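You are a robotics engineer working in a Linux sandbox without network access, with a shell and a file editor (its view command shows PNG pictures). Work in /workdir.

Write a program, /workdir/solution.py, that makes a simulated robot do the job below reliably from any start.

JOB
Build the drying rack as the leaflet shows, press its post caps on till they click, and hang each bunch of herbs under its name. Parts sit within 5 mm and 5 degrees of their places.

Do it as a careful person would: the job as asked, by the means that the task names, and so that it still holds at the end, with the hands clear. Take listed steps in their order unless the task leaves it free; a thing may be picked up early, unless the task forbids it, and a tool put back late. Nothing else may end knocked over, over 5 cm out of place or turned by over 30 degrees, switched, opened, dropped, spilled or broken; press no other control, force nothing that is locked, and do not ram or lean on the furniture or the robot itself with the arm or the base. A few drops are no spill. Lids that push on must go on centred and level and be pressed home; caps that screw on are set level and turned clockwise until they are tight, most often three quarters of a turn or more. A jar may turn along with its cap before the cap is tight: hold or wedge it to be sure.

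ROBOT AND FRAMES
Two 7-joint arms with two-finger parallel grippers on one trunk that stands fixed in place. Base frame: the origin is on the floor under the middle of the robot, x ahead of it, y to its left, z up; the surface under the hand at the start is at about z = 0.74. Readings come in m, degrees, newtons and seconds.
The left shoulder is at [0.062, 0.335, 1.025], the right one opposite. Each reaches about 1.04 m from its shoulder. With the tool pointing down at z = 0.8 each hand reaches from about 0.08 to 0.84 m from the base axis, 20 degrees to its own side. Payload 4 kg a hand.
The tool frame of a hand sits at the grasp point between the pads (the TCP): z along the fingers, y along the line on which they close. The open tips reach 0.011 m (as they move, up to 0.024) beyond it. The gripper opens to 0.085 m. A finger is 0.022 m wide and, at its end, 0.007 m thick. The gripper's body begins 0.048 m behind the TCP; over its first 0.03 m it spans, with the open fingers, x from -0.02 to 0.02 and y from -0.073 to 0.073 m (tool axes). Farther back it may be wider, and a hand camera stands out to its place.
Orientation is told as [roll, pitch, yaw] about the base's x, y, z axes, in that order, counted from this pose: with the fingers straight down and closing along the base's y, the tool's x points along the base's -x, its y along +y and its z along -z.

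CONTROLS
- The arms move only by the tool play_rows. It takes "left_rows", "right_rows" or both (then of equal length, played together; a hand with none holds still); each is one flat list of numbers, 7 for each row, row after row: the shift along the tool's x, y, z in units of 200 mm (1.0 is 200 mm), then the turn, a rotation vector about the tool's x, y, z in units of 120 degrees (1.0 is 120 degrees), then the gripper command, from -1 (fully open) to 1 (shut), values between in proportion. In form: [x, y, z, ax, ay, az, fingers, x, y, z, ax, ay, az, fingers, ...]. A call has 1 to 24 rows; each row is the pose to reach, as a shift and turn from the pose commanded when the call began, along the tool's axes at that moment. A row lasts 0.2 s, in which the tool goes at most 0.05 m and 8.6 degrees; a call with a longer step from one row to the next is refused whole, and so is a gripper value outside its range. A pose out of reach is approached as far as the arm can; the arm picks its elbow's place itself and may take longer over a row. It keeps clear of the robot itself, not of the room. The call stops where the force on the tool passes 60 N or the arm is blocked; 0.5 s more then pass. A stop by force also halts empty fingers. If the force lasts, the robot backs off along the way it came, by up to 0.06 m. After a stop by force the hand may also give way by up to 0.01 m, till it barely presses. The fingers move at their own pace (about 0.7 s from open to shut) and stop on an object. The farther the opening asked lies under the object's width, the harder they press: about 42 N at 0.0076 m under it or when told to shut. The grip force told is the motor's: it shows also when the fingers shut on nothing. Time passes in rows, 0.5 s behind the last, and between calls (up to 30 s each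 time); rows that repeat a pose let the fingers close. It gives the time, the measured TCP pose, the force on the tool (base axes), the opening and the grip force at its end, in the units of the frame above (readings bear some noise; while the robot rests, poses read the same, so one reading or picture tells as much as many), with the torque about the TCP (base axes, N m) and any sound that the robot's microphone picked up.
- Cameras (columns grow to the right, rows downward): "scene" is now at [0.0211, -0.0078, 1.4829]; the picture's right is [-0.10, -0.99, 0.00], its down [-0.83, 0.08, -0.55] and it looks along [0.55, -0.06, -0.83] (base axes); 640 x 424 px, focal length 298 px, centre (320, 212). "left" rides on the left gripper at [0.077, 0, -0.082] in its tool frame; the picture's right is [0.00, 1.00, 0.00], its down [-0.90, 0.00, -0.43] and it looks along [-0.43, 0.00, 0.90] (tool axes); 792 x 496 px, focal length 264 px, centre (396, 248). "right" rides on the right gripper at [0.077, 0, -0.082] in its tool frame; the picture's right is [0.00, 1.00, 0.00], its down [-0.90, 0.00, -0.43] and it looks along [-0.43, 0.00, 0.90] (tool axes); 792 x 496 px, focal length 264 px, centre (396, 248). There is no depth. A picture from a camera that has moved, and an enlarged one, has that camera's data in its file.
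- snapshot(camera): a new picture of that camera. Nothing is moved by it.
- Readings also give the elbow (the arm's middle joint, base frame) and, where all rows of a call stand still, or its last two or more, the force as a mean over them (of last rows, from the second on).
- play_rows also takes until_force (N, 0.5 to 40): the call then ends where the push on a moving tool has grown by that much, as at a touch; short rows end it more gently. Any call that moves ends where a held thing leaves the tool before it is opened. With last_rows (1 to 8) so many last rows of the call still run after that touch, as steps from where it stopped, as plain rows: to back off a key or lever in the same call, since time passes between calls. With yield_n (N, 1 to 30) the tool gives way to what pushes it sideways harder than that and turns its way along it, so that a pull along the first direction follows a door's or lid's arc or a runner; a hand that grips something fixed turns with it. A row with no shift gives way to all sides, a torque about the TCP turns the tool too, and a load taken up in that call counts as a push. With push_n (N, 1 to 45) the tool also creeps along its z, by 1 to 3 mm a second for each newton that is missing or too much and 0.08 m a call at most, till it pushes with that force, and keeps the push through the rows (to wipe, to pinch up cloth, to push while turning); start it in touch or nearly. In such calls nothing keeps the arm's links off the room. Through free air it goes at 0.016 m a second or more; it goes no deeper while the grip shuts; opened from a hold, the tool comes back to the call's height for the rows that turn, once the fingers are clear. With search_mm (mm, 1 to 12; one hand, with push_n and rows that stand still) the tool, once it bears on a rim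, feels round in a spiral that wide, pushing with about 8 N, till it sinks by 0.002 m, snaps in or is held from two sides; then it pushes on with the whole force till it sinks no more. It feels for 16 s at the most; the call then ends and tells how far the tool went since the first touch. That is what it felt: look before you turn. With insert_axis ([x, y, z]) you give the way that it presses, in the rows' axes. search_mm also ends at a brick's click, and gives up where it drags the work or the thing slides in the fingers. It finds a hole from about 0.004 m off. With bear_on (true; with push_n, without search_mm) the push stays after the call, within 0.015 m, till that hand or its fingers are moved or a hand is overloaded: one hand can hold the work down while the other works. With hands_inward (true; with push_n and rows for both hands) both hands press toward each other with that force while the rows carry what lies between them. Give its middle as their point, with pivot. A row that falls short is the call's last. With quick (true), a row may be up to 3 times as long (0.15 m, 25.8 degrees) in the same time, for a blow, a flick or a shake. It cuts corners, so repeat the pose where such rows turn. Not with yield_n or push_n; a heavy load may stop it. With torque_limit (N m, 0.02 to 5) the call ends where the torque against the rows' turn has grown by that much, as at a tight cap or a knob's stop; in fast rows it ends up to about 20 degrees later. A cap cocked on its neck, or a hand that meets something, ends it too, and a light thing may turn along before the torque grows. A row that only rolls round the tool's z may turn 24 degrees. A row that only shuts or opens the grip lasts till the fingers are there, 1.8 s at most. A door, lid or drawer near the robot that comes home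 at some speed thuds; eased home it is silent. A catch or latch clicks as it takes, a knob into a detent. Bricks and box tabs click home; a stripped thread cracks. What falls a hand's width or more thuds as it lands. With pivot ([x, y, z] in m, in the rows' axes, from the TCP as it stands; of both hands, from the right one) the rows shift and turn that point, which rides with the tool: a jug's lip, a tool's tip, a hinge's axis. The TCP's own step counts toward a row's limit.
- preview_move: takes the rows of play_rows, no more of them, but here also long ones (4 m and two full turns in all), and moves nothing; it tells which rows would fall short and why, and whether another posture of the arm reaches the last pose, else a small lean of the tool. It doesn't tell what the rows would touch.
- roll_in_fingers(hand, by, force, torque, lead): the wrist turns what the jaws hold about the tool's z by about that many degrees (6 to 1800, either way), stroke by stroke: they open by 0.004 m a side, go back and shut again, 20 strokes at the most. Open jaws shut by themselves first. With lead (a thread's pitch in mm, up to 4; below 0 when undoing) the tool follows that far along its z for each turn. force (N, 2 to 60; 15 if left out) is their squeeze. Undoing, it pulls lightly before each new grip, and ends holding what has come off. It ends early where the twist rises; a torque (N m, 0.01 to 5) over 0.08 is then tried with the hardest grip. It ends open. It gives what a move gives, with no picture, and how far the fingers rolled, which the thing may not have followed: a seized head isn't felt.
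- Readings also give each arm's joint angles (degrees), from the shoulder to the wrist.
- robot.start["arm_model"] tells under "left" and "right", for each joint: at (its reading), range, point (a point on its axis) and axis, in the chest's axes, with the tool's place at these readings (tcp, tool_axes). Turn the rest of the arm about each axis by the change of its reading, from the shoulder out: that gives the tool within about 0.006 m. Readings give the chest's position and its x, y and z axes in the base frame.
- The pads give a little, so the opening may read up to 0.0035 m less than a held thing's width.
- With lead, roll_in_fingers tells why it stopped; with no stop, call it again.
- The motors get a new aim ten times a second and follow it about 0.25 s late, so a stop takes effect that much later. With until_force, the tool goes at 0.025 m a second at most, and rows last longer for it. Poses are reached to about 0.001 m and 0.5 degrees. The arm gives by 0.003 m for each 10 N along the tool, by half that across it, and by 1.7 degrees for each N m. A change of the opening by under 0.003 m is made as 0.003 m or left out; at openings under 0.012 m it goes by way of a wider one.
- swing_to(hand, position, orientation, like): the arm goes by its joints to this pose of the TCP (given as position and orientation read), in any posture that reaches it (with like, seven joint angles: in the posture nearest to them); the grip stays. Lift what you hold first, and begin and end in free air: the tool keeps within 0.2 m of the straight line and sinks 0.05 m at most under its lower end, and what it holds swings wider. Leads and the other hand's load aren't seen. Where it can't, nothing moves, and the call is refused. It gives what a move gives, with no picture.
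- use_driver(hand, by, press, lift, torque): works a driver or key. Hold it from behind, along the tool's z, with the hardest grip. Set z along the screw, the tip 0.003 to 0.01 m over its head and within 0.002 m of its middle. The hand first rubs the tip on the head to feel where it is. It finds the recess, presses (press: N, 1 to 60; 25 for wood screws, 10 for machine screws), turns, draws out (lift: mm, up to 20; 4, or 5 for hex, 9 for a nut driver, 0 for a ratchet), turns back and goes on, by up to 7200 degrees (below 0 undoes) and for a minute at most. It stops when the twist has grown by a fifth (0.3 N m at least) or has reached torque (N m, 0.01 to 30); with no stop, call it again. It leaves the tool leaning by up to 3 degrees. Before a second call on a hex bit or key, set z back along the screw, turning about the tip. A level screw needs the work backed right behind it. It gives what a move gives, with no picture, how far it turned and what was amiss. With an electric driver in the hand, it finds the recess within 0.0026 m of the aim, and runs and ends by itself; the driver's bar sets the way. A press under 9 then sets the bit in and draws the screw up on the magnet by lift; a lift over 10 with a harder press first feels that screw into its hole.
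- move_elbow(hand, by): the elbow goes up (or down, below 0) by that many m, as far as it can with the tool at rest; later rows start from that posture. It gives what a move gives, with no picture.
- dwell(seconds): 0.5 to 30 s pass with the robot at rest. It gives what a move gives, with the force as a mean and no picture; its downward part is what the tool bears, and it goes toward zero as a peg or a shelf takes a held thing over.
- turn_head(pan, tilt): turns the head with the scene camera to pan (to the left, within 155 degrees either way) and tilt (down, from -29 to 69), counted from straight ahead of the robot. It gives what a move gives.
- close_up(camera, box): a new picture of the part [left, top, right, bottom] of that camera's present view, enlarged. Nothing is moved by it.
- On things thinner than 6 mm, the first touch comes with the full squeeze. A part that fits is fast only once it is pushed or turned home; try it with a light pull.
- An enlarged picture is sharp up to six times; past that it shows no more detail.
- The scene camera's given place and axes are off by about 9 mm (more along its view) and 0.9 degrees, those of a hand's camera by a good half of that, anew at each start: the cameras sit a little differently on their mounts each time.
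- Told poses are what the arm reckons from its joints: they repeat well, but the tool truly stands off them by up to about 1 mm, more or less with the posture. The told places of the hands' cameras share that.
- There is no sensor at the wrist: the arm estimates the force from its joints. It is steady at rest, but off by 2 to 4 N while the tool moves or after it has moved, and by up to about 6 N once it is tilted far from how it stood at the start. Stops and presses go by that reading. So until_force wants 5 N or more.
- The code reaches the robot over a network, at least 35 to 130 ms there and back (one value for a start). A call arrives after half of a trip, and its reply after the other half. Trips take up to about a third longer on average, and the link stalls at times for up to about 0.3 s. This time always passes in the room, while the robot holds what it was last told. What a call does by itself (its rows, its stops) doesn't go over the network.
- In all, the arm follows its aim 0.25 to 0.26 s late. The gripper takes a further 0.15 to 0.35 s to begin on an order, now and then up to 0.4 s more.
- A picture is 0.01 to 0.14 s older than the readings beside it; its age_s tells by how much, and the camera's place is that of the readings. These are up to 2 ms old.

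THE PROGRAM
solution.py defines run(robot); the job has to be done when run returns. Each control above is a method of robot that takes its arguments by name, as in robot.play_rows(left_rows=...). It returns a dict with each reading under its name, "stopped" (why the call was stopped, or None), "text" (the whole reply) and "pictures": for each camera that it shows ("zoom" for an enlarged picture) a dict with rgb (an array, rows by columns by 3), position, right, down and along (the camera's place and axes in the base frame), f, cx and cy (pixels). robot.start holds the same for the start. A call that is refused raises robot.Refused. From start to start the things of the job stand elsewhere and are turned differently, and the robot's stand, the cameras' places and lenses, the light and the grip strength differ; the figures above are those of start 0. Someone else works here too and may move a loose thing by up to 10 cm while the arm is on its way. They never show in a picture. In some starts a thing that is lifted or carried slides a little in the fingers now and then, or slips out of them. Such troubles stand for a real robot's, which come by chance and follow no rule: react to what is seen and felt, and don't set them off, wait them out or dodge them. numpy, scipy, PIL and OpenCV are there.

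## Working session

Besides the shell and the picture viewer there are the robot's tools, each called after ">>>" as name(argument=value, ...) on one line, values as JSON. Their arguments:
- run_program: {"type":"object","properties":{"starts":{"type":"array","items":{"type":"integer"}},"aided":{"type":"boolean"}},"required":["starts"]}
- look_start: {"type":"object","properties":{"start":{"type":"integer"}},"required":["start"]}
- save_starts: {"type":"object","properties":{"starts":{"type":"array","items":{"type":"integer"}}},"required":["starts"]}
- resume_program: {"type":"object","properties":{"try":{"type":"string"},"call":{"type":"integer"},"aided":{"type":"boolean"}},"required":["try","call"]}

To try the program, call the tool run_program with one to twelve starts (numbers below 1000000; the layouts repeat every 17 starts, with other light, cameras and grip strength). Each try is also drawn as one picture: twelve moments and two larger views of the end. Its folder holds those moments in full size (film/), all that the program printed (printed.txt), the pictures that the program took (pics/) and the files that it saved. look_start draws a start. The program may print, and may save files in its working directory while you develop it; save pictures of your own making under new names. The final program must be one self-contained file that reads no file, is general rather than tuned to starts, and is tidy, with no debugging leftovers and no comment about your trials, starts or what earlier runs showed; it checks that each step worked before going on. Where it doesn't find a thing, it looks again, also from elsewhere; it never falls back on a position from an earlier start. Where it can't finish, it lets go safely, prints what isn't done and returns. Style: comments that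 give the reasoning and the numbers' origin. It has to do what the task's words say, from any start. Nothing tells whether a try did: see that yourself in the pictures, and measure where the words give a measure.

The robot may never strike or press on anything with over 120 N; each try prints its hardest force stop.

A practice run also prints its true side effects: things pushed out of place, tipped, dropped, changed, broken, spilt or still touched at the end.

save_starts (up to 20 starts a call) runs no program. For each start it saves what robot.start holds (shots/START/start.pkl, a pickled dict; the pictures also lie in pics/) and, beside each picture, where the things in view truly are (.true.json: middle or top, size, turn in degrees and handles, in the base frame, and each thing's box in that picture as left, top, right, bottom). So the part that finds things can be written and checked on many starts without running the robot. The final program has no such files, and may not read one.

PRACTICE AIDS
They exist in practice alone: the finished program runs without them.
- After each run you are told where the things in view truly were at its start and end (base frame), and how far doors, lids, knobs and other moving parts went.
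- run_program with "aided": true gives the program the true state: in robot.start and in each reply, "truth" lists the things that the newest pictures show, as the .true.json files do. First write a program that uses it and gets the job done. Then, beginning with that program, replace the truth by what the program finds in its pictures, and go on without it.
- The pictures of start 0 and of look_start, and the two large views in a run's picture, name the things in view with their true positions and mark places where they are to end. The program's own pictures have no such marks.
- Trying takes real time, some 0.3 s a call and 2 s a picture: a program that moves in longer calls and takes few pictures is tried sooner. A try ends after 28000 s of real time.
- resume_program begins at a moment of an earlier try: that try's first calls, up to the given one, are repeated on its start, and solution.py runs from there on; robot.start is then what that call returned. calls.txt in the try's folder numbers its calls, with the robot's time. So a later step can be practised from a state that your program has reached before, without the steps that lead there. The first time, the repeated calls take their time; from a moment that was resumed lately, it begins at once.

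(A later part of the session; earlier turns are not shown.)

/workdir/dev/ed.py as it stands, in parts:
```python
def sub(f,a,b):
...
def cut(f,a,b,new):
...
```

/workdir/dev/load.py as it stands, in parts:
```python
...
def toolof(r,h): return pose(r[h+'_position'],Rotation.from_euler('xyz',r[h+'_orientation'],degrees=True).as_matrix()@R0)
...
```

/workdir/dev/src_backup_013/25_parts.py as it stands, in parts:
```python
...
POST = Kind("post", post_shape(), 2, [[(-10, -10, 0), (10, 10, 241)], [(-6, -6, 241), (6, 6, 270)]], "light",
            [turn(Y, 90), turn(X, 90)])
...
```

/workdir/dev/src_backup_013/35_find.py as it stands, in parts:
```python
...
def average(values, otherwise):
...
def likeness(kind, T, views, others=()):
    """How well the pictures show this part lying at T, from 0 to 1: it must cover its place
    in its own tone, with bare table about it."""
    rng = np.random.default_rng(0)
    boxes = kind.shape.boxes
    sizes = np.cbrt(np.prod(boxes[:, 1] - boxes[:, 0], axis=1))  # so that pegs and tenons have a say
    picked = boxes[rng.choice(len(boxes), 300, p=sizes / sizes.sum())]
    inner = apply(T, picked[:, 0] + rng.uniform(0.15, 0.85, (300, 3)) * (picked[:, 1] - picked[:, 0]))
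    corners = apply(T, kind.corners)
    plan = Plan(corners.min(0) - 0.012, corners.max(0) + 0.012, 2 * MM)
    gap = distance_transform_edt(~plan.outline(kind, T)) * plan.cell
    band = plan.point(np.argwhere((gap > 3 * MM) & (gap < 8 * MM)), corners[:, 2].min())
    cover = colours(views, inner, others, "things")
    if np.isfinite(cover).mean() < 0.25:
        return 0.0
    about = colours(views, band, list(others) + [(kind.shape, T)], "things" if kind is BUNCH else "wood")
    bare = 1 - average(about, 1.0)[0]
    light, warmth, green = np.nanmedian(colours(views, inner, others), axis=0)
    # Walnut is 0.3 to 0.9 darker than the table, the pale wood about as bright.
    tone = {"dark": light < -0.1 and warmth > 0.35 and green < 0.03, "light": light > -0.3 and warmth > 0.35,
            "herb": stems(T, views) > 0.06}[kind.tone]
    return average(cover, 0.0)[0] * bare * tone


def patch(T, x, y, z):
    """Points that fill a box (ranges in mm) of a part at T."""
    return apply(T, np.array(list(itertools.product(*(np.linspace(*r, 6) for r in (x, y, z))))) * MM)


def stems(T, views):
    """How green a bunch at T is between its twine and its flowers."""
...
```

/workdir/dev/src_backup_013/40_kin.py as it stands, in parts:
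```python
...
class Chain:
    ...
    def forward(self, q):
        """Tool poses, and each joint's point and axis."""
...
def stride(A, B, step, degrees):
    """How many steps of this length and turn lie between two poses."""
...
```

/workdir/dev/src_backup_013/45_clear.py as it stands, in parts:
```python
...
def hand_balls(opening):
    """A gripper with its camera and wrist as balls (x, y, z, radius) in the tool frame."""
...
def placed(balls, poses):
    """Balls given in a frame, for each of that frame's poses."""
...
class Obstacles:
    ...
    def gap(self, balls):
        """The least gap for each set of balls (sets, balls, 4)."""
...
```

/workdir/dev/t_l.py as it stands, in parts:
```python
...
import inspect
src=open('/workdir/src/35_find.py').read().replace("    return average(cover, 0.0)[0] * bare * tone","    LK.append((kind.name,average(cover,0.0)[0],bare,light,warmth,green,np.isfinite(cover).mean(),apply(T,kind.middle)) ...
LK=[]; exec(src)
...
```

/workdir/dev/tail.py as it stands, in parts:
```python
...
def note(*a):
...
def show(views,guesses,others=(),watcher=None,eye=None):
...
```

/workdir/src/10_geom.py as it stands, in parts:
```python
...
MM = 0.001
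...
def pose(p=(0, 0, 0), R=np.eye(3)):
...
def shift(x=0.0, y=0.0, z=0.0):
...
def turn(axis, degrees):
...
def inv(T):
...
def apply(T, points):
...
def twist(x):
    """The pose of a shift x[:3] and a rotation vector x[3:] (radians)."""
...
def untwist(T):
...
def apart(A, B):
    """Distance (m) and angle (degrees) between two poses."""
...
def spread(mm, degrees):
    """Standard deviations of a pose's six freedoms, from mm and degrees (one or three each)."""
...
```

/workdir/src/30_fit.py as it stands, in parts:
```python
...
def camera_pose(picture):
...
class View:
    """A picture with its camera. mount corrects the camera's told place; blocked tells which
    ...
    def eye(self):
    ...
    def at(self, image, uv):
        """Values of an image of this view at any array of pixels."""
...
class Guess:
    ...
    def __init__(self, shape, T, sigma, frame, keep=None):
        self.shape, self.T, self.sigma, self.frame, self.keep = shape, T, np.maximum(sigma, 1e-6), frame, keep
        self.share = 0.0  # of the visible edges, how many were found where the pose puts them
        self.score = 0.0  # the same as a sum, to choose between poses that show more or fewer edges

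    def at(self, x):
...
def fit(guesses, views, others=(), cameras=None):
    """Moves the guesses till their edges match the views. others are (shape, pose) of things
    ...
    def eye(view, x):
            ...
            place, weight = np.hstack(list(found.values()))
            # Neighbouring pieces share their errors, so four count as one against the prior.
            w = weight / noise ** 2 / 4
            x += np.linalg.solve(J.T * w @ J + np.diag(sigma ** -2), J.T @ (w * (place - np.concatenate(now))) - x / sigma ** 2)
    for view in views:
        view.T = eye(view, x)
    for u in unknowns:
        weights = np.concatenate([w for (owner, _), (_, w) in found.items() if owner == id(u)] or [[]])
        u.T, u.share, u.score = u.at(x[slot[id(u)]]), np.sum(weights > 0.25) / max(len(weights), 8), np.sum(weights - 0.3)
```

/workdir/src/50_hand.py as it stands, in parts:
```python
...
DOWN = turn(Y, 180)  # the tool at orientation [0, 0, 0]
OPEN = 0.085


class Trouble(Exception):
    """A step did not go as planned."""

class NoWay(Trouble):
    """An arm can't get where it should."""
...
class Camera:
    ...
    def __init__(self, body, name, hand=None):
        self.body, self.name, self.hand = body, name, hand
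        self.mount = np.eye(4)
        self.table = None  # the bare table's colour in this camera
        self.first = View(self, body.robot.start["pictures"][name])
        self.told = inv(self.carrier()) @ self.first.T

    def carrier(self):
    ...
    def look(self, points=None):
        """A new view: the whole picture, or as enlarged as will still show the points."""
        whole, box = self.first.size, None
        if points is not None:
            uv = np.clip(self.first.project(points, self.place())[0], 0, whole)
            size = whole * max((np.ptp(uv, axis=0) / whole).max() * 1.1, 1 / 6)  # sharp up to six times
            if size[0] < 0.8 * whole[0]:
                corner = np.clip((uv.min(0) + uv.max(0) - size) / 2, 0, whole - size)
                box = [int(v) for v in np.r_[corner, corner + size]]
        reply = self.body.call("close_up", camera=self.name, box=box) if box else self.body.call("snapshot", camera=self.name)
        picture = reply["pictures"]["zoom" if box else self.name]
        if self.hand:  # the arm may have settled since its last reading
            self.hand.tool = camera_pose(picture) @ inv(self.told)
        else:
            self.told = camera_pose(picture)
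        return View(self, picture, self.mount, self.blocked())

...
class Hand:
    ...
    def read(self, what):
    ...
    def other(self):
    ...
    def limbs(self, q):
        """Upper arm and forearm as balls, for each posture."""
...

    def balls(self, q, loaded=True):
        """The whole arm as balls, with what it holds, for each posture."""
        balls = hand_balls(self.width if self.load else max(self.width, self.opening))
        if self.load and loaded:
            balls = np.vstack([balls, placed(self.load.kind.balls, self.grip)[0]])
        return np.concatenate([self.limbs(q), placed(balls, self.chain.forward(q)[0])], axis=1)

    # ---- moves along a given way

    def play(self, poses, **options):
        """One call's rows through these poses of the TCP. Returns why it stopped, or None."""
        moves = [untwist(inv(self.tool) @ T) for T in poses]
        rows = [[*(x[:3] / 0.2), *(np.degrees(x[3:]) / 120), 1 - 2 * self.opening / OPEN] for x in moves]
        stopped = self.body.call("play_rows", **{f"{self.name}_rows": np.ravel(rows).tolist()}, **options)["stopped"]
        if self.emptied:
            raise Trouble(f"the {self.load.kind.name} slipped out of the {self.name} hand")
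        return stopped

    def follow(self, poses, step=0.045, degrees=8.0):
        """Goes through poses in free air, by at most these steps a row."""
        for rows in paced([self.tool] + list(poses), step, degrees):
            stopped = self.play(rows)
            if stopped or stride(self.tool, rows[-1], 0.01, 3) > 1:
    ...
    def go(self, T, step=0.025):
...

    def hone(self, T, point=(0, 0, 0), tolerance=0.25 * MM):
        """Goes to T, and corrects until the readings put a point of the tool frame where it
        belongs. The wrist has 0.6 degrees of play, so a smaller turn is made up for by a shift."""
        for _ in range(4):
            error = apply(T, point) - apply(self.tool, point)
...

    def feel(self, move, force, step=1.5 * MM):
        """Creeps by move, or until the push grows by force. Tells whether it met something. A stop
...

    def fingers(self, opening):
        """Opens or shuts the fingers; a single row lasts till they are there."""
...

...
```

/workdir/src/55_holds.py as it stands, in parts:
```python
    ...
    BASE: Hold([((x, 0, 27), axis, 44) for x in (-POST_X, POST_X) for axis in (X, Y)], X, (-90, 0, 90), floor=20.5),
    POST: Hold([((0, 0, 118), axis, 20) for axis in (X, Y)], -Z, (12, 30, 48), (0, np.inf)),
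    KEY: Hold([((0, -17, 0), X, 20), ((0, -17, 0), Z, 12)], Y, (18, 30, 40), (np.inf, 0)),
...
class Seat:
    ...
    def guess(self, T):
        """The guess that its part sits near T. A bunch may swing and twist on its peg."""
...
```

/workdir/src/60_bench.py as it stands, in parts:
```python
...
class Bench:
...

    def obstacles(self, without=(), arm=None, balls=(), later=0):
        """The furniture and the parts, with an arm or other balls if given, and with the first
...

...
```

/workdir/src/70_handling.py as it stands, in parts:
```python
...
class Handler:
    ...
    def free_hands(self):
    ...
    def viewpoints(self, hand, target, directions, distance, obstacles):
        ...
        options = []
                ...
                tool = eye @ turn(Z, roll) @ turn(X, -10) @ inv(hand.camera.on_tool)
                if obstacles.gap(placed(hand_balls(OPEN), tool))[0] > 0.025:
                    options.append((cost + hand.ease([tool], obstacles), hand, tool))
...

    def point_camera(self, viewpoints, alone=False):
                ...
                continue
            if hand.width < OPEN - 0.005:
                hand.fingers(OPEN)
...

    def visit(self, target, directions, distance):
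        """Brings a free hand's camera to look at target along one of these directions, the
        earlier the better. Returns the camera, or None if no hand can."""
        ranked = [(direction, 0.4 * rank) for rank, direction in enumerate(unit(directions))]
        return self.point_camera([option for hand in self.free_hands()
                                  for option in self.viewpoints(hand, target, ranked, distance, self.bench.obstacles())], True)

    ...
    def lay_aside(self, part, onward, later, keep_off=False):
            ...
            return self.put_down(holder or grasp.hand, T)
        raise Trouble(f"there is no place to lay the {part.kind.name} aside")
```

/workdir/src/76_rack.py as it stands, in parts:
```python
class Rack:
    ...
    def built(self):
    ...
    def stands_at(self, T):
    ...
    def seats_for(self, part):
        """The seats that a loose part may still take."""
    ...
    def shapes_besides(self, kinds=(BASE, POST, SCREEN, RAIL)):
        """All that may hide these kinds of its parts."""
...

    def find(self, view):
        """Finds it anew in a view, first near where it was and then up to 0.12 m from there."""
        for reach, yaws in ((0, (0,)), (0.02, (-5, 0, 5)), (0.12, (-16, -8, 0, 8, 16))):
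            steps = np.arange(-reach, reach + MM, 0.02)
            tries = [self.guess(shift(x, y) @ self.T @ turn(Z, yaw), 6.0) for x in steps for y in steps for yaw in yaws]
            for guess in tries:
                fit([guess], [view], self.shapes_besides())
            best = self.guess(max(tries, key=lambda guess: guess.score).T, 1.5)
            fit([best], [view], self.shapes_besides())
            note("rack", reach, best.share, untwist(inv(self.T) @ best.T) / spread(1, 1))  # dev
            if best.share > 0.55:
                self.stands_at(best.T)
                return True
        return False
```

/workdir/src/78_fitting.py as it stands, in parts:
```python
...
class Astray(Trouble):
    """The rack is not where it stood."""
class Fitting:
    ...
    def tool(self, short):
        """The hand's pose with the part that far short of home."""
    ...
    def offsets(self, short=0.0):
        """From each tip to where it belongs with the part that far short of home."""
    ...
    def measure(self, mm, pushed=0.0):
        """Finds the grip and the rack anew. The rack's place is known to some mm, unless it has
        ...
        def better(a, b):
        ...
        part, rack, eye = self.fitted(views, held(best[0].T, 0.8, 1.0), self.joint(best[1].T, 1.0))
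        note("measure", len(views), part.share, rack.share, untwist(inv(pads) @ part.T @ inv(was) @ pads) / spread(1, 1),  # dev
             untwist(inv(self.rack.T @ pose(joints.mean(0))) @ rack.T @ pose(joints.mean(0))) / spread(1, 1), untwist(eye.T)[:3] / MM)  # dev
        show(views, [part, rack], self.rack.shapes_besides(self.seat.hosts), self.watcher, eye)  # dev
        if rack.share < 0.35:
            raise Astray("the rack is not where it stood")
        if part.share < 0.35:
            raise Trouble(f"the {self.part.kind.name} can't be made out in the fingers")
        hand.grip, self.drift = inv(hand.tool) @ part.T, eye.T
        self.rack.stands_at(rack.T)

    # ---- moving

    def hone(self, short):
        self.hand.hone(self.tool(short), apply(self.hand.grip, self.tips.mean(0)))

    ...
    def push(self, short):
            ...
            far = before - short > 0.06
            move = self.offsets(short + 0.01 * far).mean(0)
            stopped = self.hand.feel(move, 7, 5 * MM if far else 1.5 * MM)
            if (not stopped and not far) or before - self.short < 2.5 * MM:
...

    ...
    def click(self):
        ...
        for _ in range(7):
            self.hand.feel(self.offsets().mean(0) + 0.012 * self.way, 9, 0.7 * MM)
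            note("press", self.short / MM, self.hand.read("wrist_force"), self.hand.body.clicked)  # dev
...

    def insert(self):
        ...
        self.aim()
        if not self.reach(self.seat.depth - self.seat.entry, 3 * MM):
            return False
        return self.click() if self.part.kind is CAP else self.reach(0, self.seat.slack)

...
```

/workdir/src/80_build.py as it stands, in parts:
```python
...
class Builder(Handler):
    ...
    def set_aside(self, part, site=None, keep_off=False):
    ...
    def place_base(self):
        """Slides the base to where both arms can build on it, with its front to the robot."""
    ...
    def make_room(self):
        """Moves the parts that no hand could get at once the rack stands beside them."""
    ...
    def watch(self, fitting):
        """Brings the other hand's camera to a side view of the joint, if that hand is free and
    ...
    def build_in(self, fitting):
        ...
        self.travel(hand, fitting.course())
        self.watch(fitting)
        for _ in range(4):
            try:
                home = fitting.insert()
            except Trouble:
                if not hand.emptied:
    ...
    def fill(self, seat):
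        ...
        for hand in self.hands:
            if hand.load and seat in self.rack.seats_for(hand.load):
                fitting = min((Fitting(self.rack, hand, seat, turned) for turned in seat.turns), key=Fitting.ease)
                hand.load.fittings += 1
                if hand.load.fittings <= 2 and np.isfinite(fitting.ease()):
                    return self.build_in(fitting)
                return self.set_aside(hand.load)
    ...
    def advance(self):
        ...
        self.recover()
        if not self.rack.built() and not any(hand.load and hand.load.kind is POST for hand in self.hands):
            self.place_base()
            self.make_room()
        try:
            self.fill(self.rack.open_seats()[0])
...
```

```bash
cd /workdir; cat > dev/t_e2.py <<'E'
exec(open('/workdir/dev/replay.py').read())
d,h,a,b=sys.argv[1],sys.argv[2],int(sys.argv[3]),int(sys.argv[4])
s,L=pickle.load(open(d+'/log.pkl','rb')); C=None
told=inv(toolof(s,h))@camera_pose(s['pictures'][h])
for i,(n,kw,r) in enumerate(L[:b],1):
    if 'time' not in r:
        if i>a and kw.get('camera')==h:
            p=list(r['pictures'].values())[0]; U=camera_pose(p)@inv(told)
            print(i,'   pic e',(U[:3,3]-C[:3,3])/MM, 'minus reading',(U[:3,3]-T[:3,3])/MM,untwist(inv(T)@U)[3:]*57.3,p.get('age_s'))
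        continue
    T=toolof(r,h)
    if i>=a and h+'_rows' in kw and C is not None:
        row=np.array(kw[h+'_rows']).reshape(-1,7); x=row[-1]
        C=C@twist(np.r_[x[:3]*.2,np.radians(x[3:6]*120)])
        print(i,len(row),'e',(T[:3,3]-C[:3,3])/MM,r['stopped'] and 'STOP')
        if r['stopped']: C=T
    elif i<a: C=T
    else: print(i,'other',n,(T[:3,3]-C[:3,3])/MM)
E
python3 dev/t_e2.py runs/016_start1 right 77 112 | cut -c1-200
```

```text
77 7 e [0.1 0.3 0.3] None
78 16 e [-0.21  0.23 -0.57] None
79 16 e [ 0.07 -1.56 -0.93] None
80 other play_rows [-0.03 -1.36 -0.73]
81 other play_rows [-0.03 -1.36 -0.73]
82 other play_rows [-0.03 -1.36 -0.73]
83    pic e [-0.73 -1.31 -0.65] minus reading [-0.7   0.05  0.08] [ 0.03 -0.01 -0.03] 0.036
85 6 e [-0.46 -1.27 -1.32] None
86 2 e [-0.45 -1.19 -0.76] None
87 2 e [-0.4  -1.11 -0.3 ] None
88 2 e [-0.24 -1.12 -0.95] None
89    pic e [-0.72 -1.23 -0.74] minus reading [-0.48 -0.11  0.2 ] [ 0.01  0.04 -0.03] 0.032
91 3 e [-0.43 -0.95 -0.8 ] None
92 2 e [ 0.01 -1.42 -0.84] None
93 2 e [-0.85 -0.8  -1.38] None
94 2 e [-0.42 -1.69 -0.83] None
95    pic e [-0.9  -1.29 -0.53] minus reading [-0.48  0.39  0.3 ] [ 0.14  0.05 -0.03] 0.049
97 2 e [-1.13 -1.33 -0.67] None
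98 2 e [-0.41 -1.35 -0.9 ] None
99 2 e [-0.77 -1.35 -1.42] None
100 2 e [ 0.17 -1.56 -0.85] None
101    pic e [-0.23 -1.16 -0.65] minus reading [-0.39  0.39  0.21] [ 0.02  0.04 -0.02] 0.026
103 2 e [-0.51 -1.48 -1.22] None
104 2 e [-0.98 -1.59 -0.79] None
105 2 e [-0.19 -0.8  -0.65] None
106 2 e [-0.07 -1.2  -0.72] None
107 10 e [-0.01 -1.72 -0.98] None
108    pic e [-0.25 -1.55 -0.75] minus reading [-0.24  0.17  0.23] [ 0.05  0.03 -0.06] 0.02
110 15 e [ 0.01 -1.52  0.46] None
111    pic e [-0.5  -1.29  0.57] minus reading [-0.51  0.23  0.11] [ 0.11 -0.02 -0.04] 0.021
```

```bash
cd /workdir; cat > dev/t_e3.py <<'E'
exec(open('/workdir/dev/replay.py').read())
for n in range(0,8):
    s=pickle.load(open(f'shots/{n}/start.pkl','rb'))
    print(n,*[untwist(inv(toolof(s,h))@camera_pose(s['pictures'][h]))/spread(1,1) for h in ('left','right')],s['pictures']['left']['position'],s['left_position'])
for d in ('runs/016_start1','runs/016_start9','runs/016_start0'):
  s,L=pickle.load(open(d+'/log.pkl','rb'))
  for h in ('left','right'):
    told=inv(toolof(s,h))@camera_pose(s['pictures'][h]); D=[]; T=toolof(s,h)
    for n,kw,r in L:
        if 'time' in r: T=toolof(r,h)
        elif kw.get('camera')==h:
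            p=list(r['pictures'].values())[0]; U=camera_pose(p)@inv(told); D.append(untwist(inv(T)@U)/spread(1,1))
    print(d,h,len(D),np.mean(D,0),np.std(D,0))
E
python3 dev/t_e3.py
```

```text
0 [ 77.4   -0.4  -80.6  -19.85 -19.91  88.28] [ 77.4    0.06 -81.6  -19.91 -19.95  88.27] [0.38 0.08 1.13] [0.4525, 0.0847, 1.0536]
1 [ 75.9   -0.5  -80.5  -20.03 -20.01  88.37] [ 77.06  -0.43 -81.83 -20.02 -19.98  88.39] [0.3  0.01 1.12] [0.3761, 0.0096, 1.0366]
2 [ 77.3    0.2  -80.7  -19.97 -20.07  88.43] [ 76.76   0.37 -81.43 -19.96 -20.06  88.39] [0.44 0.18 1.07] [0.5147, 0.1753, 0.9893]
3 [ 77.3    0.4  -80.6  -19.97 -19.89  88.37] [ 76.86   0.4  -81.73 -19.96 -19.85  88.4 ] [0.46 0.07 1.12] [0.5385, 0.0739, 1.0345]
4 [ 77.7   -0.54 -80.3  -20.11 -19.98  88.33] [ 77.06   0.6  -81.63 -20.03 -20.04  88.38] [0.38 0.04 1.06] [0.4579, 0.0413, 0.9828]
5 [ 76.06   0.23 -80.53 -19.95 -19.99  88.32] [ 76.6   -0.4  -81.5  -20.   -20.09  88.37] [0.36 0.14 1.17] [0.4394, 0.1354, 1.0901]
6 [ 77.2   -0.7  -80.6  -20.05 -20.07  88.4 ] [ 77.2    0.1  -81.9  -20.06 -20.09  88.39] [0.38 0.02 1.06] [0.4594, 0.0185, 0.9814]
7 [ 76.4   -0.54 -80.7  -20.15 -20.    88.3 ] [ 76.76  -0.03 -81.43 -20.02 -20.03  88.31] [0.38 0.06 1.08] [0.4565, 0.0569, 0.9989]
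runs/016_start1 left 24 [ 1.41  0.87  0.12 -0.01  0.03  0.01] [0.58 0.56 0.36 0.04 0.04 0.04]
runs/016_start1 right 36 [-0.33  0.31  0.2   0.02 -0.   -0.01] [0.22 0.36 0.21 0.04 0.05 0.03]
runs/016_start9 left 20 [-0.63 -0.95 -0.21 -0.09 -0.09  0.04] [0.75 0.39 0.47 0.07 0.05 0.03]
runs/016_start9 right 88 [ 0.38 -0.69  0.29 -0.11  0.06 -0.01] [0.2  0.26 0.2  0.05 0.05 0.03]
runs/016_start0 left 16 [ 0.1   0.2  -0.67 -0.08 -0.04  0.02] [0.47 0.31 0.3  0.06 0.05 0.03]
runs/016_start0 right 25 [-0.52 -0.12 -0.   -0.06 -0.05  0.09] [0.29 0.38 0.21 0.1  0.05 0.05]
```

```bash
cd /workdir; cat > dev/t_e3.py <<'E'
exec(open('/workdir/dev/replay.py').read())
for h in ('left','right'):
    A=[]
    for n in range(0,37):
        s=pickle.load(open(f'shots/{n}/start.pkl','rb'))
        A.append(untwist(inv(toolof(s,h))@camera_pose(s['pictures'][h]))/spread(1,1))
    print(h,np.mean(A,0),np.std(A,0))
for d in sorted(glob.glob('runs/01[2-6]*')):
  if not os.path.exists(d+'/log.pkl'): continue
  s,L=pickle.load(open(d+'/log.pkl','rb'))
  for h in ('left','right'):
    D=[]; T=toolof(s,h); P=[]
    for n,kw,r in L:
        if 'time' in r: T=toolof(r,h)
        elif kw.get('camera')==h and 'pictures' in r:
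            p=list(r['pictures'].values())[0]; D.append(untwist(inv(T)@camera_pose(p))/spread(1,1))
    if D: print(d,h,len(D),np.mean(D,0),np.std(D,0))
s,L=pickle.load(open('runs/016_start1/log.pkl','rb'))
for n,kw,r in L[30:66]:
    if 'time' in r: print(n,r['right_position'],r['right_orientation'],r['right_joint angles'])
    elif kw.get('camera')=='right': p=list(r['pictures'].values())[0]; print('   pic',p['position'],p['along'])
E
python3 dev/t_e3.py; cat start0/pics/000_left.json | head -30
```

```text
left [ 76.95  -0.04 -80.55 -19.99 -19.99  88.37] [0.62 0.6  0.32 0.07 0.07 0.06]
right [ 76.9    0.02 -81.58 -19.98 -20.    88.38] [0.42 0.33 0.41 0.06 0.08 0.05]
runs/012_start0 left 2 [ 76.7    0.12 -80.85 -19.95 -19.97  88.32] [0.7  0.22 0.05 0.08 0.06 0.02]
runs/012_start0 right 27 [ 76.94   0.06 -81.57 -19.98 -19.95  88.34] [0.22 0.26 0.26 0.06 0.07 0.07]
runs/013_start0 left 6 [ 76.77   0.4  -80.81 -20.02 -19.93  88.33] [0.49 0.1  0.21 0.02 0.06 0.02]
runs/013_start0 right 12 [ 76.97   0.18 -81.68 -20.01 -19.92  88.33] [0.26 0.24 0.18 0.06 0.03 0.03]
runs/014_start0 left 7 [ 77.19  -0.49 -80.53 -19.99 -19.91  88.27] [0.05 0.04 0.03 0.   0.   0.  ]
runs/014_start0 right 9 [ 76.96   0.07 -81.76 -20.01 -19.89  88.31] [0.28 0.2  0.11 0.07 0.03 0.02]
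runs/015_start0 left 47 [ 77.59  -0.53 -81.01 -19.95 -19.91  88.3 ] [0.17 0.16 0.17 0.03 0.03 0.03]
runs/015_start0 right 45 [ 76.82   0.19 -81.65 -20.07 -19.84  88.41] [0.14 0.29 0.14 0.05 0.03 0.02]
runs/016_start0 left 16 [ 77.56  -0.29 -81.21 -19.95 -19.89  88.31] [0.43 0.34 0.33 0.03 0.08 0.02]
runs/016_start0 right 25 [ 76.95  -0.02 -81.54 -19.98 -19.97  88.36] [0.31 0.31 0.21 0.07 0.1  0.07]
runs/016_start1 left 24 [ 77.26   0.37 -80.42 -20.01 -19.98  88.39] [0.56 0.6  0.39 0.05 0.04 0.03]
runs/016_start1 right 36 [ 76.73  -0.11 -81.63 -20.01 -19.99  88.37] [0.2  0.4  0.21 0.06 0.04 0.03]
runs/016_start7 left 4 [ 76.87  -0.26 -80.66 -19.99 -20.02  88.31] [0.23 0.29 0.17 0.07 0.05 0.03]
runs/016_start7 right 9 [ 76.85  -0.04 -81.62 -20.01 -19.96  88.32] [0.25 0.29 0.11 0.09 0.04 0.04]
runs/016_start9 left 20 [ 76.99  -0.29 -80.9  -20.03 -20.02  88.35] [0.79 0.44 0.43 0.05 0.08 0.03]
runs/016_start9 right 88 [ 76.7   -0.24 -81.39 -19.96 -19.95  88.41] [0.25 0.27 0.18 0.04 0.06 0.04]
play_rows [0.3191, -0.5193, 1.0803] [0.0, 0.2, 134.8] [77.8, -39.3, 67.4, 100.2, 36.2, 95.7, -56.9]
play_rows [0.3191, -0.5193, 1.0803] [0.0, 0.2, 134.8] [77.8, -39.3, 67.4, 100.2, 36.1, 95.7, -56.9]
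swing_to [0.5332, -0.1768, 1.1659] [59.1, -21.8, -105.2] [65.8, 10.2, 18.7, 103.6, 64.4, 65.5, 10.7]
swing_to [0.4736, 0.074, 0.8941] [-0.1, -48.0, -0.1] [60.2, 38.6, -7.8, 105.5, 80.7, 48.2, 49.7]
play_rows [0.4739, 0.0738, 0.8949] [-0.1, -47.4, -0.1] [59.7, 38.4, -8.1, 105.3, 80.0, 48.0, 50.8]
   pic [0.36 0.07 0.89] [ 0.96 -0.   -0.29]
play_rows [0.4739, 0.0737, 0.8948] [-0.1, -47.4, -0.2] [59.7, 38.4, -8.1, 105.3, 79.9, 48.0, 50.8]
play_rows [0.4739, 0.0736, 0.8948] [-0.1, -47.4, -0.2] [59.7, 38.4, -8.1, 105.3, 79.9, 48.0, 50.8]
play_rows [0.4739, 0.0736, 0.8948] [-0.1, -47.4, -0.2] [59.7, 38.4, -8.1, 105.3, 79.9, 48.0, 50.8]
play_rows [0.4739, 0.0736, 0.8948] [-0.1, -47.4, -0.2] [59.7, 38.4, -8.1, 105.3, 79.9, 48.0, 50.8]
   pic [0.36 0.07 0.89] [ 0.96 -0.   -0.29]
play_rows [0.4739, 0.0736, 0.8948] [-0.1, -47.4, -0.2] [59.7, 38.4, -8.1, 105.3, 79.9, 48.0, 50.8]
play_rows [0.4739, 0.0736, 0.8948] [-0.1, -47.4, -0.2] [59.7, 38.4, -8.1, 105.3, 79.9, 48.0, 50.8]
play_rows [0.4739, 0.0737, 0.8948] [-0.1, -47.4, -0.2] [59.7, 38.4, -8.1, 105.3, 79.9, 48.0, 50.8]
   pic [0.36 0.07 0.89] [ 0.96 -0.   -0.29]
play_rows [0.4739, 0.0737, 0.8948] [-0.1, -47.4, -0.2] [59.7, 38.4, -8.1, 105.3, 79.9, 48.0, 50.8]
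play_rows [0.4739, 0.0736, 0.8948] [-0.1, -47.4, -0.2] [59.7, 38.4, -8.1, 105.3, 79.9, 48.0, 50.8]
play_rows [0.4739, 0.0736, 0.8948] [-0.1, -47.4, -0.2] [59.7, 38.4, -8.1, 105.3, 79.9, 48.0, 50.8]
play_rows [0.4739, 0.0736, 0.8948] [-0.1, -47.4, -0.2] [59.7, 38.4, -8.1, 105.3, 79.9, 48.0, 50.8]
   pic [0.36 0.07 0.89] [ 0.96 -0.   -0.29]
play_rows [0.4739, 0.0737, 0.8948] [-0.1, -47.4, -0.2] [59.7, 38.4, -8.1, 105.3, 79.9, 48.0, 50.8]
play_rows [0.4739, 0.0737, 0.8948] [-0.1, -47.4, -0.2] [59.7, 38.4, -8.1, 105.3, 79.9, 48.0, 50.8]
play_rows [0.4739, 0.0736, 0.8948] [-0.1, -47.4, -0.2] [59.7, 38.4, -8.1, 105.3, 79.9, 48.0, 50.8]
play_rows [0.4738, 0.0737, 0.8948] [-0.1, -47.4, -0.2] [59.7, 38.4, -8.1, 105.3, 79.9, 48.0, 50.8]
   pic [0.36 0.07 0.89] [ 0.96 -0.   -0.29]
play_rows [0.4738, 0.0736, 0.8949] [-0.1, -47.4, -0.2] [59.7, 38.4, -8.1, 105.3, 79.9, 48.0, 50.8]
   pic [0.36 0.07 0.89] [ 0.96 -0.   -0.29]
play_rows [0.4739, 0.0736, 0.8948] [-0.1, -47.4, -0.2] [59.7, 38.4, -8.1, 105.3, 79.9, 48.0, 50.8]
play_rows [0.4739, 0.0737, 0.8948] [-0.1, -47.4, -0.2] [59.7, 38.4, -8.1, 105.3, 79.9, 48.0, 50.8]
{"position": [0.3751, 0.0843, 1.1342], "right": [-0.0019, 1.0, -0.0011], "down": [0.9036, 0.0021, 0.4283], "along": [0.4283, -0.0002, -0.9036], "f": 263.5, "cx": 396.0, "cy": 248.0, "age_s": 0.047}
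```

```bash
cd /workdir/dev; cp -r ../src src_backup_016; cat > e1.py <<'E'
from ed import sub, cut
H='50_hand.py'
sub(H,'''        self.first = View(self, body.robot.start["pictures"][name])
        self.told = inv(self.carrier()) @ self.first.T
''','''        self.first = View(self, body.robot.start["pictures"][name])
        self.told = RIDES[name] if hand else self.first.T
''')
sub(H,'''OPEN = 0.085

''','''OPEN = 0.085
# Where the cameras are told to ride on the tools: the mean of many readings, as one is 0.5 mm off.
RIDES = {name: shift(0.077, 0, z) @ turn(Y, -25.36) @ turn(Z, 90) for name, z in (("left", -0.0807), ("right", -0.0816))}

''')
sub(H,'''        if self.hand:  # the arm may have settled since its last reading
''','''        if self.hand:  # a picture tells the hand's pose more finely than a reading does
''')
sub(H,'''            raise Trouble(f"the {self.load.kind.name} slipped out of the {self.name} hand")
        return stopped
''','''            raise Trouble(f"the {self.load.kind.name} slipped out of the {self.name} hand")
        # Readings scatter more than the arm does, so a short move is mostly taken on trust.
        miss = (poses[-1] - self.tool)[:3, 3]
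        if not stopped and np.linalg.norm(miss) < 2.5 * MM:
            self.tool = pose(miss * max(0, 0.8 - np.linalg.norm(moves[-1][:3]) / 0.1)) @ self.tool
        return stopped
''')
cut(H,'    def hone(self','    def feel(self','''    def hone(self, T, points=np.zeros((1, 3)), tolerance=0.3 * MM):
        """Goes to T, and corrects until these points of the tool frame are where they belong. The
        wrist has 0.6 degrees of play, so a smaller turn is made up for by a shift where that will do."""
        for _ in range(5):
            errors = apply(T, points) - apply(self.tool, points)
            if apart(self.tool, T)[1] > 0.7 or np.linalg.norm(errors[0] - errors[-1]) > 3 * tolerance:
                self.go(T, 0.01)
            elif np.linalg.norm(errors.mean(0)) > tolerance:
                self.go(pose(errors.mean(0)) @ self.tool, 0.01)

''')
sub(H,'''    def fingers(self, opening):''','''    def grope(self, way):
        """Presses along way and feels round in a spiral till the load sinks in."""
        self.play([self.tool], push_n=10, search_mm=4, insert_axis=(way @ self.tool[:3, :3]).tolist())

    def fingers(self, opening):''')
F='35_find.py'
cut(F,'    # Walnut is 0.3','def patch','''    # Walnut is 0.3 to 0.9 darker than the table, the pale wood about as bright. Glare may pale either.
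    amiss = {"dark": sum((light > -0.1, warmth < 0.35, green > 0.03)), "light": sum((light < -0.3, warmth < 0.35)),
             "herb": 9 * (stems(T, views) < 0.06)}[kind.tone]
    return average(cover, 0.0)[0] * bare * 0.75 ** amiss


''')
T='30_fit.py'
sub(T,'''        self.share = 0.0  # of the visible edges, how many were found where the pose puts them
''','''        self.shown = 0    # how many pieces of its edges are in view
        self.share = 0.0  # of these, how many were found where the pose puts them
''')
sub(T,'''        u.T, u.share, u.score = u.at(x[slot[id(u)]]), np.sum(weights > 0.25) / max(len(weights), 8), np.sum(weights - 0.3)
''','''        u.T, u.shown = u.at(x[slot[id(u)]]), len(weights)
        u.share, u.score = np.sum(weights > 0.25) / max(u.shown, 8), np.sum(weights - 0.3)
''')
sub('55_holds.py','-Z, (12, 30, 48), (0, np.inf))','-Z, (20, 38, 48), (0, np.inf))')
B='60_bench.py'
sub(B,'''    def obstacles(self, without''','''    def carried(self):
        return [(hand.load.kind.shape, hand.tool @ hand.grip) for hand in self.body.hands if hand.load]

    def obstacles(self, without''')
R='76_rack.py'
cut(R,'    def find(self, view)',None,'''    def find(self, view):
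        """Finds it anew in a view, first near where it was and then up to 0.12 m from there. Its long
        edges also match when it has moved along them, so only a very good match ends the search early."""
        others, tries = self.shapes_besides() + self.bench.carried(), []
        for reach, yaws, enough in ((0, (0,), 0.72), (0.02, (-5, 0, 5), 0.72), (0.12, (-16, -8, 0, 8, 16), 0.55)):
            steps = np.arange(-reach, reach + MM, 0.02)
            for x, y, yaw in itertools.product(steps, steps, yaws):
                tries.append(self.guess(shift(x, y) @ self.T @ turn(Z, yaw), 6.0))
                fit(tries[-1:], [view], others)
            best = self.guess(max(tries, key=lambda guess: guess.score).T, 1.5)
            fit([best], [view], others)
            note("rack", reach, best.share, best.shown, untwist(inv(self.T) @ best.T) / spread(1, 1))  # dev
            show([view], [best], others)  # dev
            if best.share > enough and best.shown > 40:
                self.stands_at(best.T)
                return True
        return False


''')
G='70_handling.py'
sub(G,'''                if obstacles.gap(placed(hand_balls(OPEN), tool))[0] > 0.025:''','''                if obstacles.gap(placed(hand.bulk(OPEN), tool))[0] > 0.025:''')
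sub(G,'''            if hand.width < OPEN - 0.005:''','''            if not hand.load and hand.width < OPEN - 0.005:''')
sub(G,'''        """Brings a free hand's camera to look at target along one of these directions, the
        earlier the better. Returns the camera, or None if no hand can."""''','''        """Brings a hand's camera, a free one's if there is one, to look at target along one of these
        directions, the earlier the better. Returns the camera, or None if no hand can."""''')
sub(G,'''for hand in self.free_hands()
                                  for option''','''for hand in self.free_hands() or self.hands
                                  for option''')
sub(G,'''        raise Trouble(f"there is no place to lay''','''        raise NoWay(f"there is no place to lay''')
cut(H,'    def balls(self, q, loaded','    # ---- moves along a given','''    def bulk(self, opening):
        """The gripper with what it holds, or else opened that far, as balls in the tool frame."""
        if not self.load:
            return hand_balls(opening)
        return np.vstack([hand_balls(self.width), placed(self.load.kind.balls, self.grip)[0]])

    def balls(self, q, loaded=True):
        """The whole arm as balls, for each posture."""
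        balls = self.bulk(max(self.width, self.opening)) if loaded else hand_balls(max(self.width, self.opening))
        return np.concatenate([self.limbs(q), placed(balls, self.chain.forward(q)[0])], axis=1)

''')
I='78_fitting.py'
sub(I,'''        if rack.share < 0.35:
            raise Astray("the rack is not where it stood")
        if part.share < 0.35:
            raise Trouble(f"the {self.part.kind.name} can't be made out in the fingers")
        hand.grip, self.drift = inv(hand.tool) @ part.T, eye.T
        self.rack.stands_at(rack.T)
''','''        if part.share < 0.35:
            raise Trouble(f"the {self.part.kind.name} can't be made out in the fingers")
        hand.grip, self.drift = inv(hand.tool) @ part.T, eye.T
        if rack.share > 0.35:
            self.rack.stands_at(rack.T)
        elif rack.shown > 15 or self.short < self.seat.depth + 0.025:  # further off, the joint may be out of view
            raise Astray("the rack is not where it stood")
''')
sub(I,'''note("measure", len(views), part.share, rack.share,''','''note("measure", len(views), part.share, rack.share, rack.shown,''')
sub(I,'''apply(self.hand.grip, self.tips.mean(0)))''','''apply(self.hand.grip, self.tips))''')
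sub(I,'''            move = self.offsets(short + 0.01 * far).mean(0)
''','''            move = self.offsets(short + 0.01 * far).mean(0) @ self.way * self.way
''')
sub(I,'''        if not self.reach(self.seat.depth - self.seat.entry, 3 * MM):
            return False
''','''        entered = self.reach(self.seat.depth - self.seat.entry, 3 * MM)
        if not entered and self.part.kind is POST:  # its foot has 0.4 mm of room, finer than one camera can tell
            self.hand.grope(self.way)
            self.measure(1.5)
            note("groped", self.short / MM, self.offsets().ravel() / MM)  # dev
            entered = self.short < self.seat.depth - 5 * MM
        if not entered:
            return False
''')
sub(I,'''self.hand.feel(self.offsets().mean(0) + 0.012 * self.way, 9, 0.7 * MM)''','''self.hand.feel((self.short + 0.012) * self.way, 9, 0.7 * MM)''')
U='80_build.py'
sub(U,'''        self.watch(fitting)
        for _ in range(4):''','''        self.watch(fitting)
        stood = self.rack.T
        if fitting.watcher and self.rack.find(fitting.watcher.look()) and stride(stood, self.rack.T, 0.012, 4) > 1:
            raise Trouble("the rack has been moved")
        for _ in range(4):''')
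sub(U,'''            if hand.load and seat in self.rack.seats_for(hand.load):
''','''            if hand.load and seat in self.rack.seats_for(hand.load):
                if hand.other.load:
                    with suppress(NoWay):  # its camera is wanted, but it can be done without
                        return self.set_aside(hand.other.load)
''')
sub(U,'''        if not self.rack.built() and not any(hand.load and hand.load.kind is POST for hand in self.hands):
            self.place_base()
            self.make_room()
''','''        if not self.rack.built() and not any(hand.load and hand.load.kind is POST for hand in self.hands):
            self.place_base()
            self.make_room()
''')
E
cat ed.py; python3 e1.py; cd ..; python3 - <<'E'
exec(open('/workdir/dev/load.py').read())
print(untwist(RIDES['left'])/spread(1,1))
E
grep -n "def stride" -A8 src/40_kin.py; grep -n "def paced" -A14 src/40_kin.py; grep -n "def straight" -A8 src/40_kin.py
```

```text
def sub(f,a,b):
    f='/workdir/src/'+f
    s=open(f).read(); assert s.count(a)==1,(f,a,s.count(a)); open(f,'w').write(s.replace(a,b))
def cut(f,a,b,new):
    f='/workdir/src/'+f; s=open(f).read(); assert s.count(a)==1,(a,s.count(a)); i=s.index(a); j=s.index(b,i); open(f,'w').write(s[:i]+new+s[j:])
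[ 77.     0.   -80.7  -19.89 -19.89  88.39]
86:def stride(A, B, step, degrees):
87-    """How many steps of this length and turn lie between two poses."""
88-    distance, angle = apart(A, B)
89-    return max(distance / step, angle / degrees)
90-
91-
92-def straight(poses, step=0.03, degrees=6):
93-    """Poses close together along the straight moves from each of these to the next."""
94-    filled = [poses[0]]
101:def paced(poses, step, degrees):
102-    """Rows along poses, none longer than these steps, speeding up and slowing down over two
103-    rows. Each list is for one call, and repeats its last row so that the arm settles."""
104-    way = np.cumsum([0] + [stride(A, B, step, degrees) + 1e-9 for A, B in zip(poses, poses[1:])])
105-    calls = int(way[-1] / 20) + 1
106-    for part in range(calls):
107-        length = way[-1] / calls
108-        count = int(np.ceil(length)) + (2 if length > 2 else 1 if length > 0.3 else 0)
109-        speeds = np.minimum(np.minimum(np.arange(count) + 1, count - np.arange(count)), 3)
110-        marks = np.interp(length * (part + np.cumsum(speeds) / speeds.sum()), way, np.arange(len(poses)))
111-        index = np.minimum(marks.astype(int), len(poses) - 2)
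112-        rows = [between(poses[i], poses[i + 1], mark - i) for i, mark in zip(index, marks)]
113-        yield rows + rows[-1:]
114-
115-
92:def straight(poses, step=0.03, degrees=6):
93-    """Poses close together along the straight moves from each of these to the next."""
94-    filled = [poses[0]]
95-    for A, B in zip(poses, poses[1:]):
96-        count = int(stride(A, B, step, degrees)) + 1
97-        filled += [between(A, B, (i + 1) / count) for i in range(count)]
98-    return filled
99-
100-Traceback (most recent call last):
  File "/workdir/dev/e1.py", line 67, in <module>
    cut(R,'    def find(self, view)',None,'''    def find(self, view):
    ~~~^^^^^^^^^^^^^^^^^^^^^^^^^^^^^^^^^^^^^^^^^^^^^^^^^^^^^^^^^^^^^^^
            """Finds it anew in a view, first near where it was and then up to 0.12 m from there. Its long
            ^^^^^^^^^^^^^^^^^^^^^^^^^^^^^^^^^^^^^^^^^^^^^^^^^^^^^^^^^^^^^^^^^^^^^^^^^^^^^^^^^^^^^^^^^^^^^^
    ...<16 lines>...
    
    
    ''')
    ^^^^
  File "/workdir/dev/ed.py", line 5, in cut
    f='/workdir/src/'+f; s=open(f).read(); assert s.count(a)==1,(a,s.count(a)); i=s.index(a); j=s.index(b,i); open(f,'w').write(s[:i]+new+s[j:])
                                                                                                ~~~~~~~^^^^^
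TypeError: index() argument 1 must be str, not None
```

```bash
cd /workdir/dev; cp src_backup_016/* ../src/; sed -i 's/j=s.index(b,i)/j=s.index(b,i) if b else len(s)/' ed.py; sed -i 's/-25.36/-25.48/' e1.py; python3 e1.py; cd ..; python3 - <<'E'
exec(open('/workdir/dev/load.py').read())
print(untwist(RIDES['left'])/spread(1,1))
E
python3 dev/build.py dev troubles=7; python3 dev/names.py
```

```text
[ 77.     0.   -80.7  -19.98 -19.98  88.38]
2483 lines
undefined set()
unused ['_get', '_none', '_io', '_os', 'persistent_id', 'persistent_load', '_js']
unknown self attrs set()
unread attrs {'wood'}
```

>>> run_program(starts=[0,1,7,9])

```text
start 0: the program ran to its end; ended at 919 s after 420 calls; force stops 0; side effects: none; picture: runs/017_start0/film.png
truly, at the start (base frame, m): rack base middle [0.608, -0.067, 0.757], turned -91.0 degrees; rack post middle [0.352, -0.06, 0.75], turned 87.0 degrees; drying screen middle [0.541, 0.175, 0.748], turned 5.0 degrees; wooden key middle [0.467, -0.579, 0.746], turned 83.0 degrees; wooden key middle [0.609, -0.456, 0.746], turned -162.0 degrees; rack post middle [0.412, -0.048, 0.75], turned 91.0 degrees; drying screen middle [0.652, 0.336, 0.748], turned 2.0 degrees; wooden key middle [0.394, -0.484, 0.746], turned -128.0 degrees; wooden key middle [0.472, -0.478, 0.746], turned 12.0 degrees; lavender bunch middle [0.569, -0.331, 0.752], turned -89.0 degrees; marigold bunch middle [0.441, -0.266, 0.752], turned -86.0 degrees; mint bunch middle [0.568, -0.383, 0.752], turned -92.0 degrees; rose bunch middle [0.385, -0.387, 0.752], turned -83.0 degrees; chamomile bunch middle [0.585, -0.272, 0.752], turned -96.0 degrees; cornflower bunch middle [0.416, -0.327, 0.752], turned -86.0 degrees; peg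 rail middle [0.485, -0.069, 0.749], turned -96.0 degrees
truly, at the end (base frame, m): rack base middle [0.61, -0.067, 0.757], turned -90.0 degrees; rack post middle [0.608, -0.202, 0.879], turned 90.0 degrees; drying screen middle [0.541, 0.178, 0.748], turned 5.0 degrees; wooden key middle [0.606, 0.068, 0.838], turned -90.0 degrees; wooden key middle [0.606, 0.069, 0.796], turned -91.0 degrees; rack post middle [0.61, 0.068, 0.879], turned 90.0 degrees; drying screen middle [0.609, -0.068, 0.81], turned -90.0 degrees; wooden key middle [0.604, -0.202, 0.838], turned -90.0 degrees; wooden key middle [0.604, -0.203, 0.796], turned -91.0 degrees; lavender bunch middle [0.569, -0.331, 0.752], turned -89.0 degrees; marigold bunch middle [0.441, -0.266, 0.752], turned -86.0 degrees; chamomile bunch middle [0.525, -0.239, 0.752], turned -156.0 degrees; cornflower bunch middle [0.416, -0.327, 0.752], turned -86.0 degrees; peg rail middle [0.488, -0.057, 0.749], turned 85.0 degrees; post cap middle [0.591, 0.475, 0.751], turned 125.0 degrees; post cap middle [0.498, 0.433, 0.751], turned -117.0 degrees
real 1576 cpu 188 calls 420 {'t': 918.9, 'pics': 134, 'base': 0, 'troubles': 8}

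start 1: the program ran to its end; ended at 1817 s after 902 calls; force stops 0; side effects: rack knob1 is still touched; picture: runs/017_start1/film.png
truly, at the start (base frame, m): rack base middle [0.574, -0.055, 0.757], turned -98.0 degrees; rack post middle [0.28, -0.065, 0.75], turned 92.0 degrees; drying screen middle [0.418, 0.188, 0.748], turned 0.0 degrees; wooden key middle [0.343, -0.523, 0.746], turned -57.0 degrees; wooden key middle [0.601, -0.583, 0.746], turned -46.0 degrees; rack post middle [0.339, -0.03, 0.75], turned 83.0 degrees; drying screen middle [0.453, 0.351, 0.748], turned -3.0 degrees; wooden key middle [0.527, -0.503, 0.746], turned 166.0 degrees; wooden key middle [0.647, -0.469, 0.746], turned -157.0 degrees; lavender bunch middle [0.532, -0.322, 0.752], turned -84.0 degrees; marigold bunch middle [0.354, -0.268, 0.752], turned -88.0 degrees; mint bunch middle [0.552, -0.396, 0.752], turned -87.0 degrees; rose bunch middle [0.374, -0.429, 0.752], turned -57.0 degrees; chamomile bunch middle [0.495, -0.258, 0.752], turned -93.0 degrees; cornflower bunch middle [0.34, -0.337, 0.752], turned -92.0 degrees; peg rail middle [0.424, -0.048, 0.749], turned -94.0 degrees
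truly, at the end (base frame, m): rack base middle [0.576, -0.055, 0.757], turned -98.0 degrees; rack post middle [0.558, -0.189, 0.879], turned 82.0 degrees; drying screen middle [0.578, -0.056, 0.81], turned -98.0 degrees; wooden key middle [0.591, 0.079, 0.838], turned -99.0 degrees; wooden key middle [0.553, -0.189, 0.796], turned -98.0 degrees; rack post middle [0.595, 0.078, 0.879], turned -98.0 degrees; drying screen middle [0.578, -0.056, 0.852], turned -98.0 degrees; wooden key middle [0.553, -0.189, 0.838], turned -98.0 degrees; wooden key middle [0.591, 0.079, 0.796], turned -98.0 degrees; lavender bunch middle [0.532, -0.322, 0.752], turned -84.0 degrees; marigold bunch middle [0.354, -0.268, 0.752], turned -88.0 degrees; mint bunch middle [0.552, -0.396, 0.752], turned -87.0 degrees; rose bunch middle [0.374, -0.429, 0.752], turned -57.0 degrees; chamomile bunch middle [0.495, -0.258, 0.752], turned -93.0 degrees; cornflower bunch middle [0.34, -0.337, 0.752], turned -92.0 degrees; peg rail middle [0.559, -0.053, 0.994], turned -98.0 degrees
real 4162 cpu 509 calls 902 {'t': 1816.7, 'pics': 343, 'base': 0, 'troubles': 8}

start 7: the program ran to its end; ended at 755 s after 405 calls; force stops 0; side effects: none; picture: runs/017_start7/film.png
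truly, at the start (base frame, m): rack base middle [0.712, -0.009, 0.757], turned -93.0 degrees; rack post middle [0.448, -0.012, 0.75], turned 92.0 degrees; drying screen middle [0.676, 0.234, 0.748], turned -177.0 degrees; wooden key middle [0.531, -0.484, 0.746], turned -10.0 degrees; wooden key middle [0.724, -0.531, 0.746], turned 138.0 degrees; rack post middle [0.493, -0.018, 0.75], turned 90.0 degrees; drying screen middle [0.62, 0.381, 0.748], turned 5.0 degrees; wooden key middle [0.464, -0.464, 0.746], turned 127.0 degrees; wooden key middle [0.639, -0.445, 0.746], turned -131.0 degrees; lavender bunch middle [0.682, -0.267, 0.752], turned -91.0 degrees; marigold bunch middle [0.525, -0.212, 0.752], turned -91.0 degrees; mint bunch middle [0.666, -0.355, 0.752], turned -98.0 degrees; rose bunch middle [0.506, -0.35, 0.752], turned -92.0 degrees; chamomile bunch middle [0.684, -0.215, 0.752], turned -87.0 degrees; cornflower bunch middle [0.541, -0.295, 0.752], turned -92.0 degrees; peg rail middle [0.576, -0.014, 0.749], turned -91.0 degrees
truly, at the end (base frame, m): rack base middle [0.652, -0.01, 0.757], turned -94.0 degrees; rack post middle [0.642, -0.145, 0.879], turned 86.0 degrees; drying screen middle [0.675, 0.23, 0.748], turned -179.0 degrees; wooden key middle [0.657, 0.125, 0.838], turned -94.0 degrees; wooden key middle [0.637, -0.145, 0.838], turned -95.0 degrees; rack post middle [0.662, 0.125, 0.879], turned 86.0 degrees; drying screen middle [0.653, -0.01, 0.81], turned -94.0 degrees; wooden key middle [0.638, -0.145, 0.796], turned -94.0 degrees; wooden key middle [0.657, 0.125, 0.796], turned -94.0 degrees; lavender bunch middle [0.682, -0.267, 0.752], turned -91.0 degrees; marigold bunch middle [0.525, -0.212, 0.752], turned -91.0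 degrees; mint bunch middle [0.666, -0.355, 0.752], turned -98.0 degrees; rose bunch middle [0.506, -0.35, 0.752], turned -92.0 degrees; chamomile bunch middle [0.502, -0.406, 0.752], turned 93.0 degrees; cornflower bunch middle [0.541, -0.295, 0.752], turned -92.0 degrees; peg rail middle [0.591, 0.511, 0.749], turned -1.0 degrees
real 1347 cpu 117 calls 405 {'t': 754.7, 'pics': 132, 'base': 0, 'troubles': 8}

start 9: the program ran to its end; ended at 494 s after 257 calls; force stops 0; side effects: none; picture: runs/017_start9/film.png
truly, at the start (base frame, m): rack base middle [0.711, 0.079, 0.757], turned -3.0 degrees; rack post middle [0.341, 0.03, 0.75], turned 87.0 degrees; drying screen middle [0.47, 0.237, 0.748], turned -4.0 degrees; wooden key middle [0.517, -0.451, 0.746], turned 164.0 degrees; wooden key middle [0.365, -0.48, 0.746], turned 140.0 degrees; rack post middle [0.391, 0.006, 0.75], turned 88.0 degrees; drying screen middle [0.483, 0.357, 0.748], turned 0.0 degrees; wooden key middle [0.363, -0.411, 0.746], turned -98.0 degrees; wooden key middle [0.618, -0.414, 0.746], turned -70.0 degrees; lavender bunch middle [0.568, -0.263, 0.752], turned -90.0 degrees; marigold bunch middle [0.445, -0.193, 0.752], turned -89.0 degrees; mint bunch middle [0.571, -0.337, 0.752], turned -91.0 degrees; rose bunch middle [0.384, -0.341, 0.752], turned -98.0 degrees; chamomile bunch middle [0.601, -0.183, 0.752], turned -109.0 degrees; cornflower bunch middle [0.404, -0.261, 0.752], turned -100.0 degrees; peg rail middle [0.483, 0.013, 0.749], turned -91.0 degrees
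truly, at the end (base frame, m): rack base middle [0.651, 0.005, 0.757], turned -83.0 degrees; rack post middle [0.668, -0.129, 0.879], turned -83.0 degrees; drying screen middle [0.47, 0.237, 0.748], turned -4.0 degrees; wooden key middle [0.52, -0.454, 0.746], turned 161.0 degrees; wooden key middle [0.629, 0.139, 0.796], turned -83.0 degrees; rack post middle [0.634, 0.139, 0.879], turned 97.0 degrees; drying screen middle [0.483, 0.357, 0.748], turned 0.0 degrees; wooden key middle [0.363, -0.411, 0.746], turned -98.0 degrees; wooden key middle [0.618, -0.414, 0.746], turned -70.0 degrees; lavender bunch middle [0.568, -0.263, 0.752], turned -90.0 degrees; marigold bunch middle [0.445, -0.193, 0.752], turned -89.0 degrees; mint bunch middle [0.571, -0.337, 0.752], turned -91.0 degrees; rose bunch middle [0.384, -0.341, 0.752], turned -98.0 degrees; chamomile bunch middle [0.601, -0.183, 0.752], turned -109.0 degrees; cornflower bunch middle [0.404, -0.261, 0.752], turned -100.0 degrees; peg rail middle [0.477, 0.01, 0.749], turned -61.0 degrees
real 839 cpu 80 calls 257 {'t': 493.8, 'pics': 82, 'base': 0, 'troubles': 8}
```

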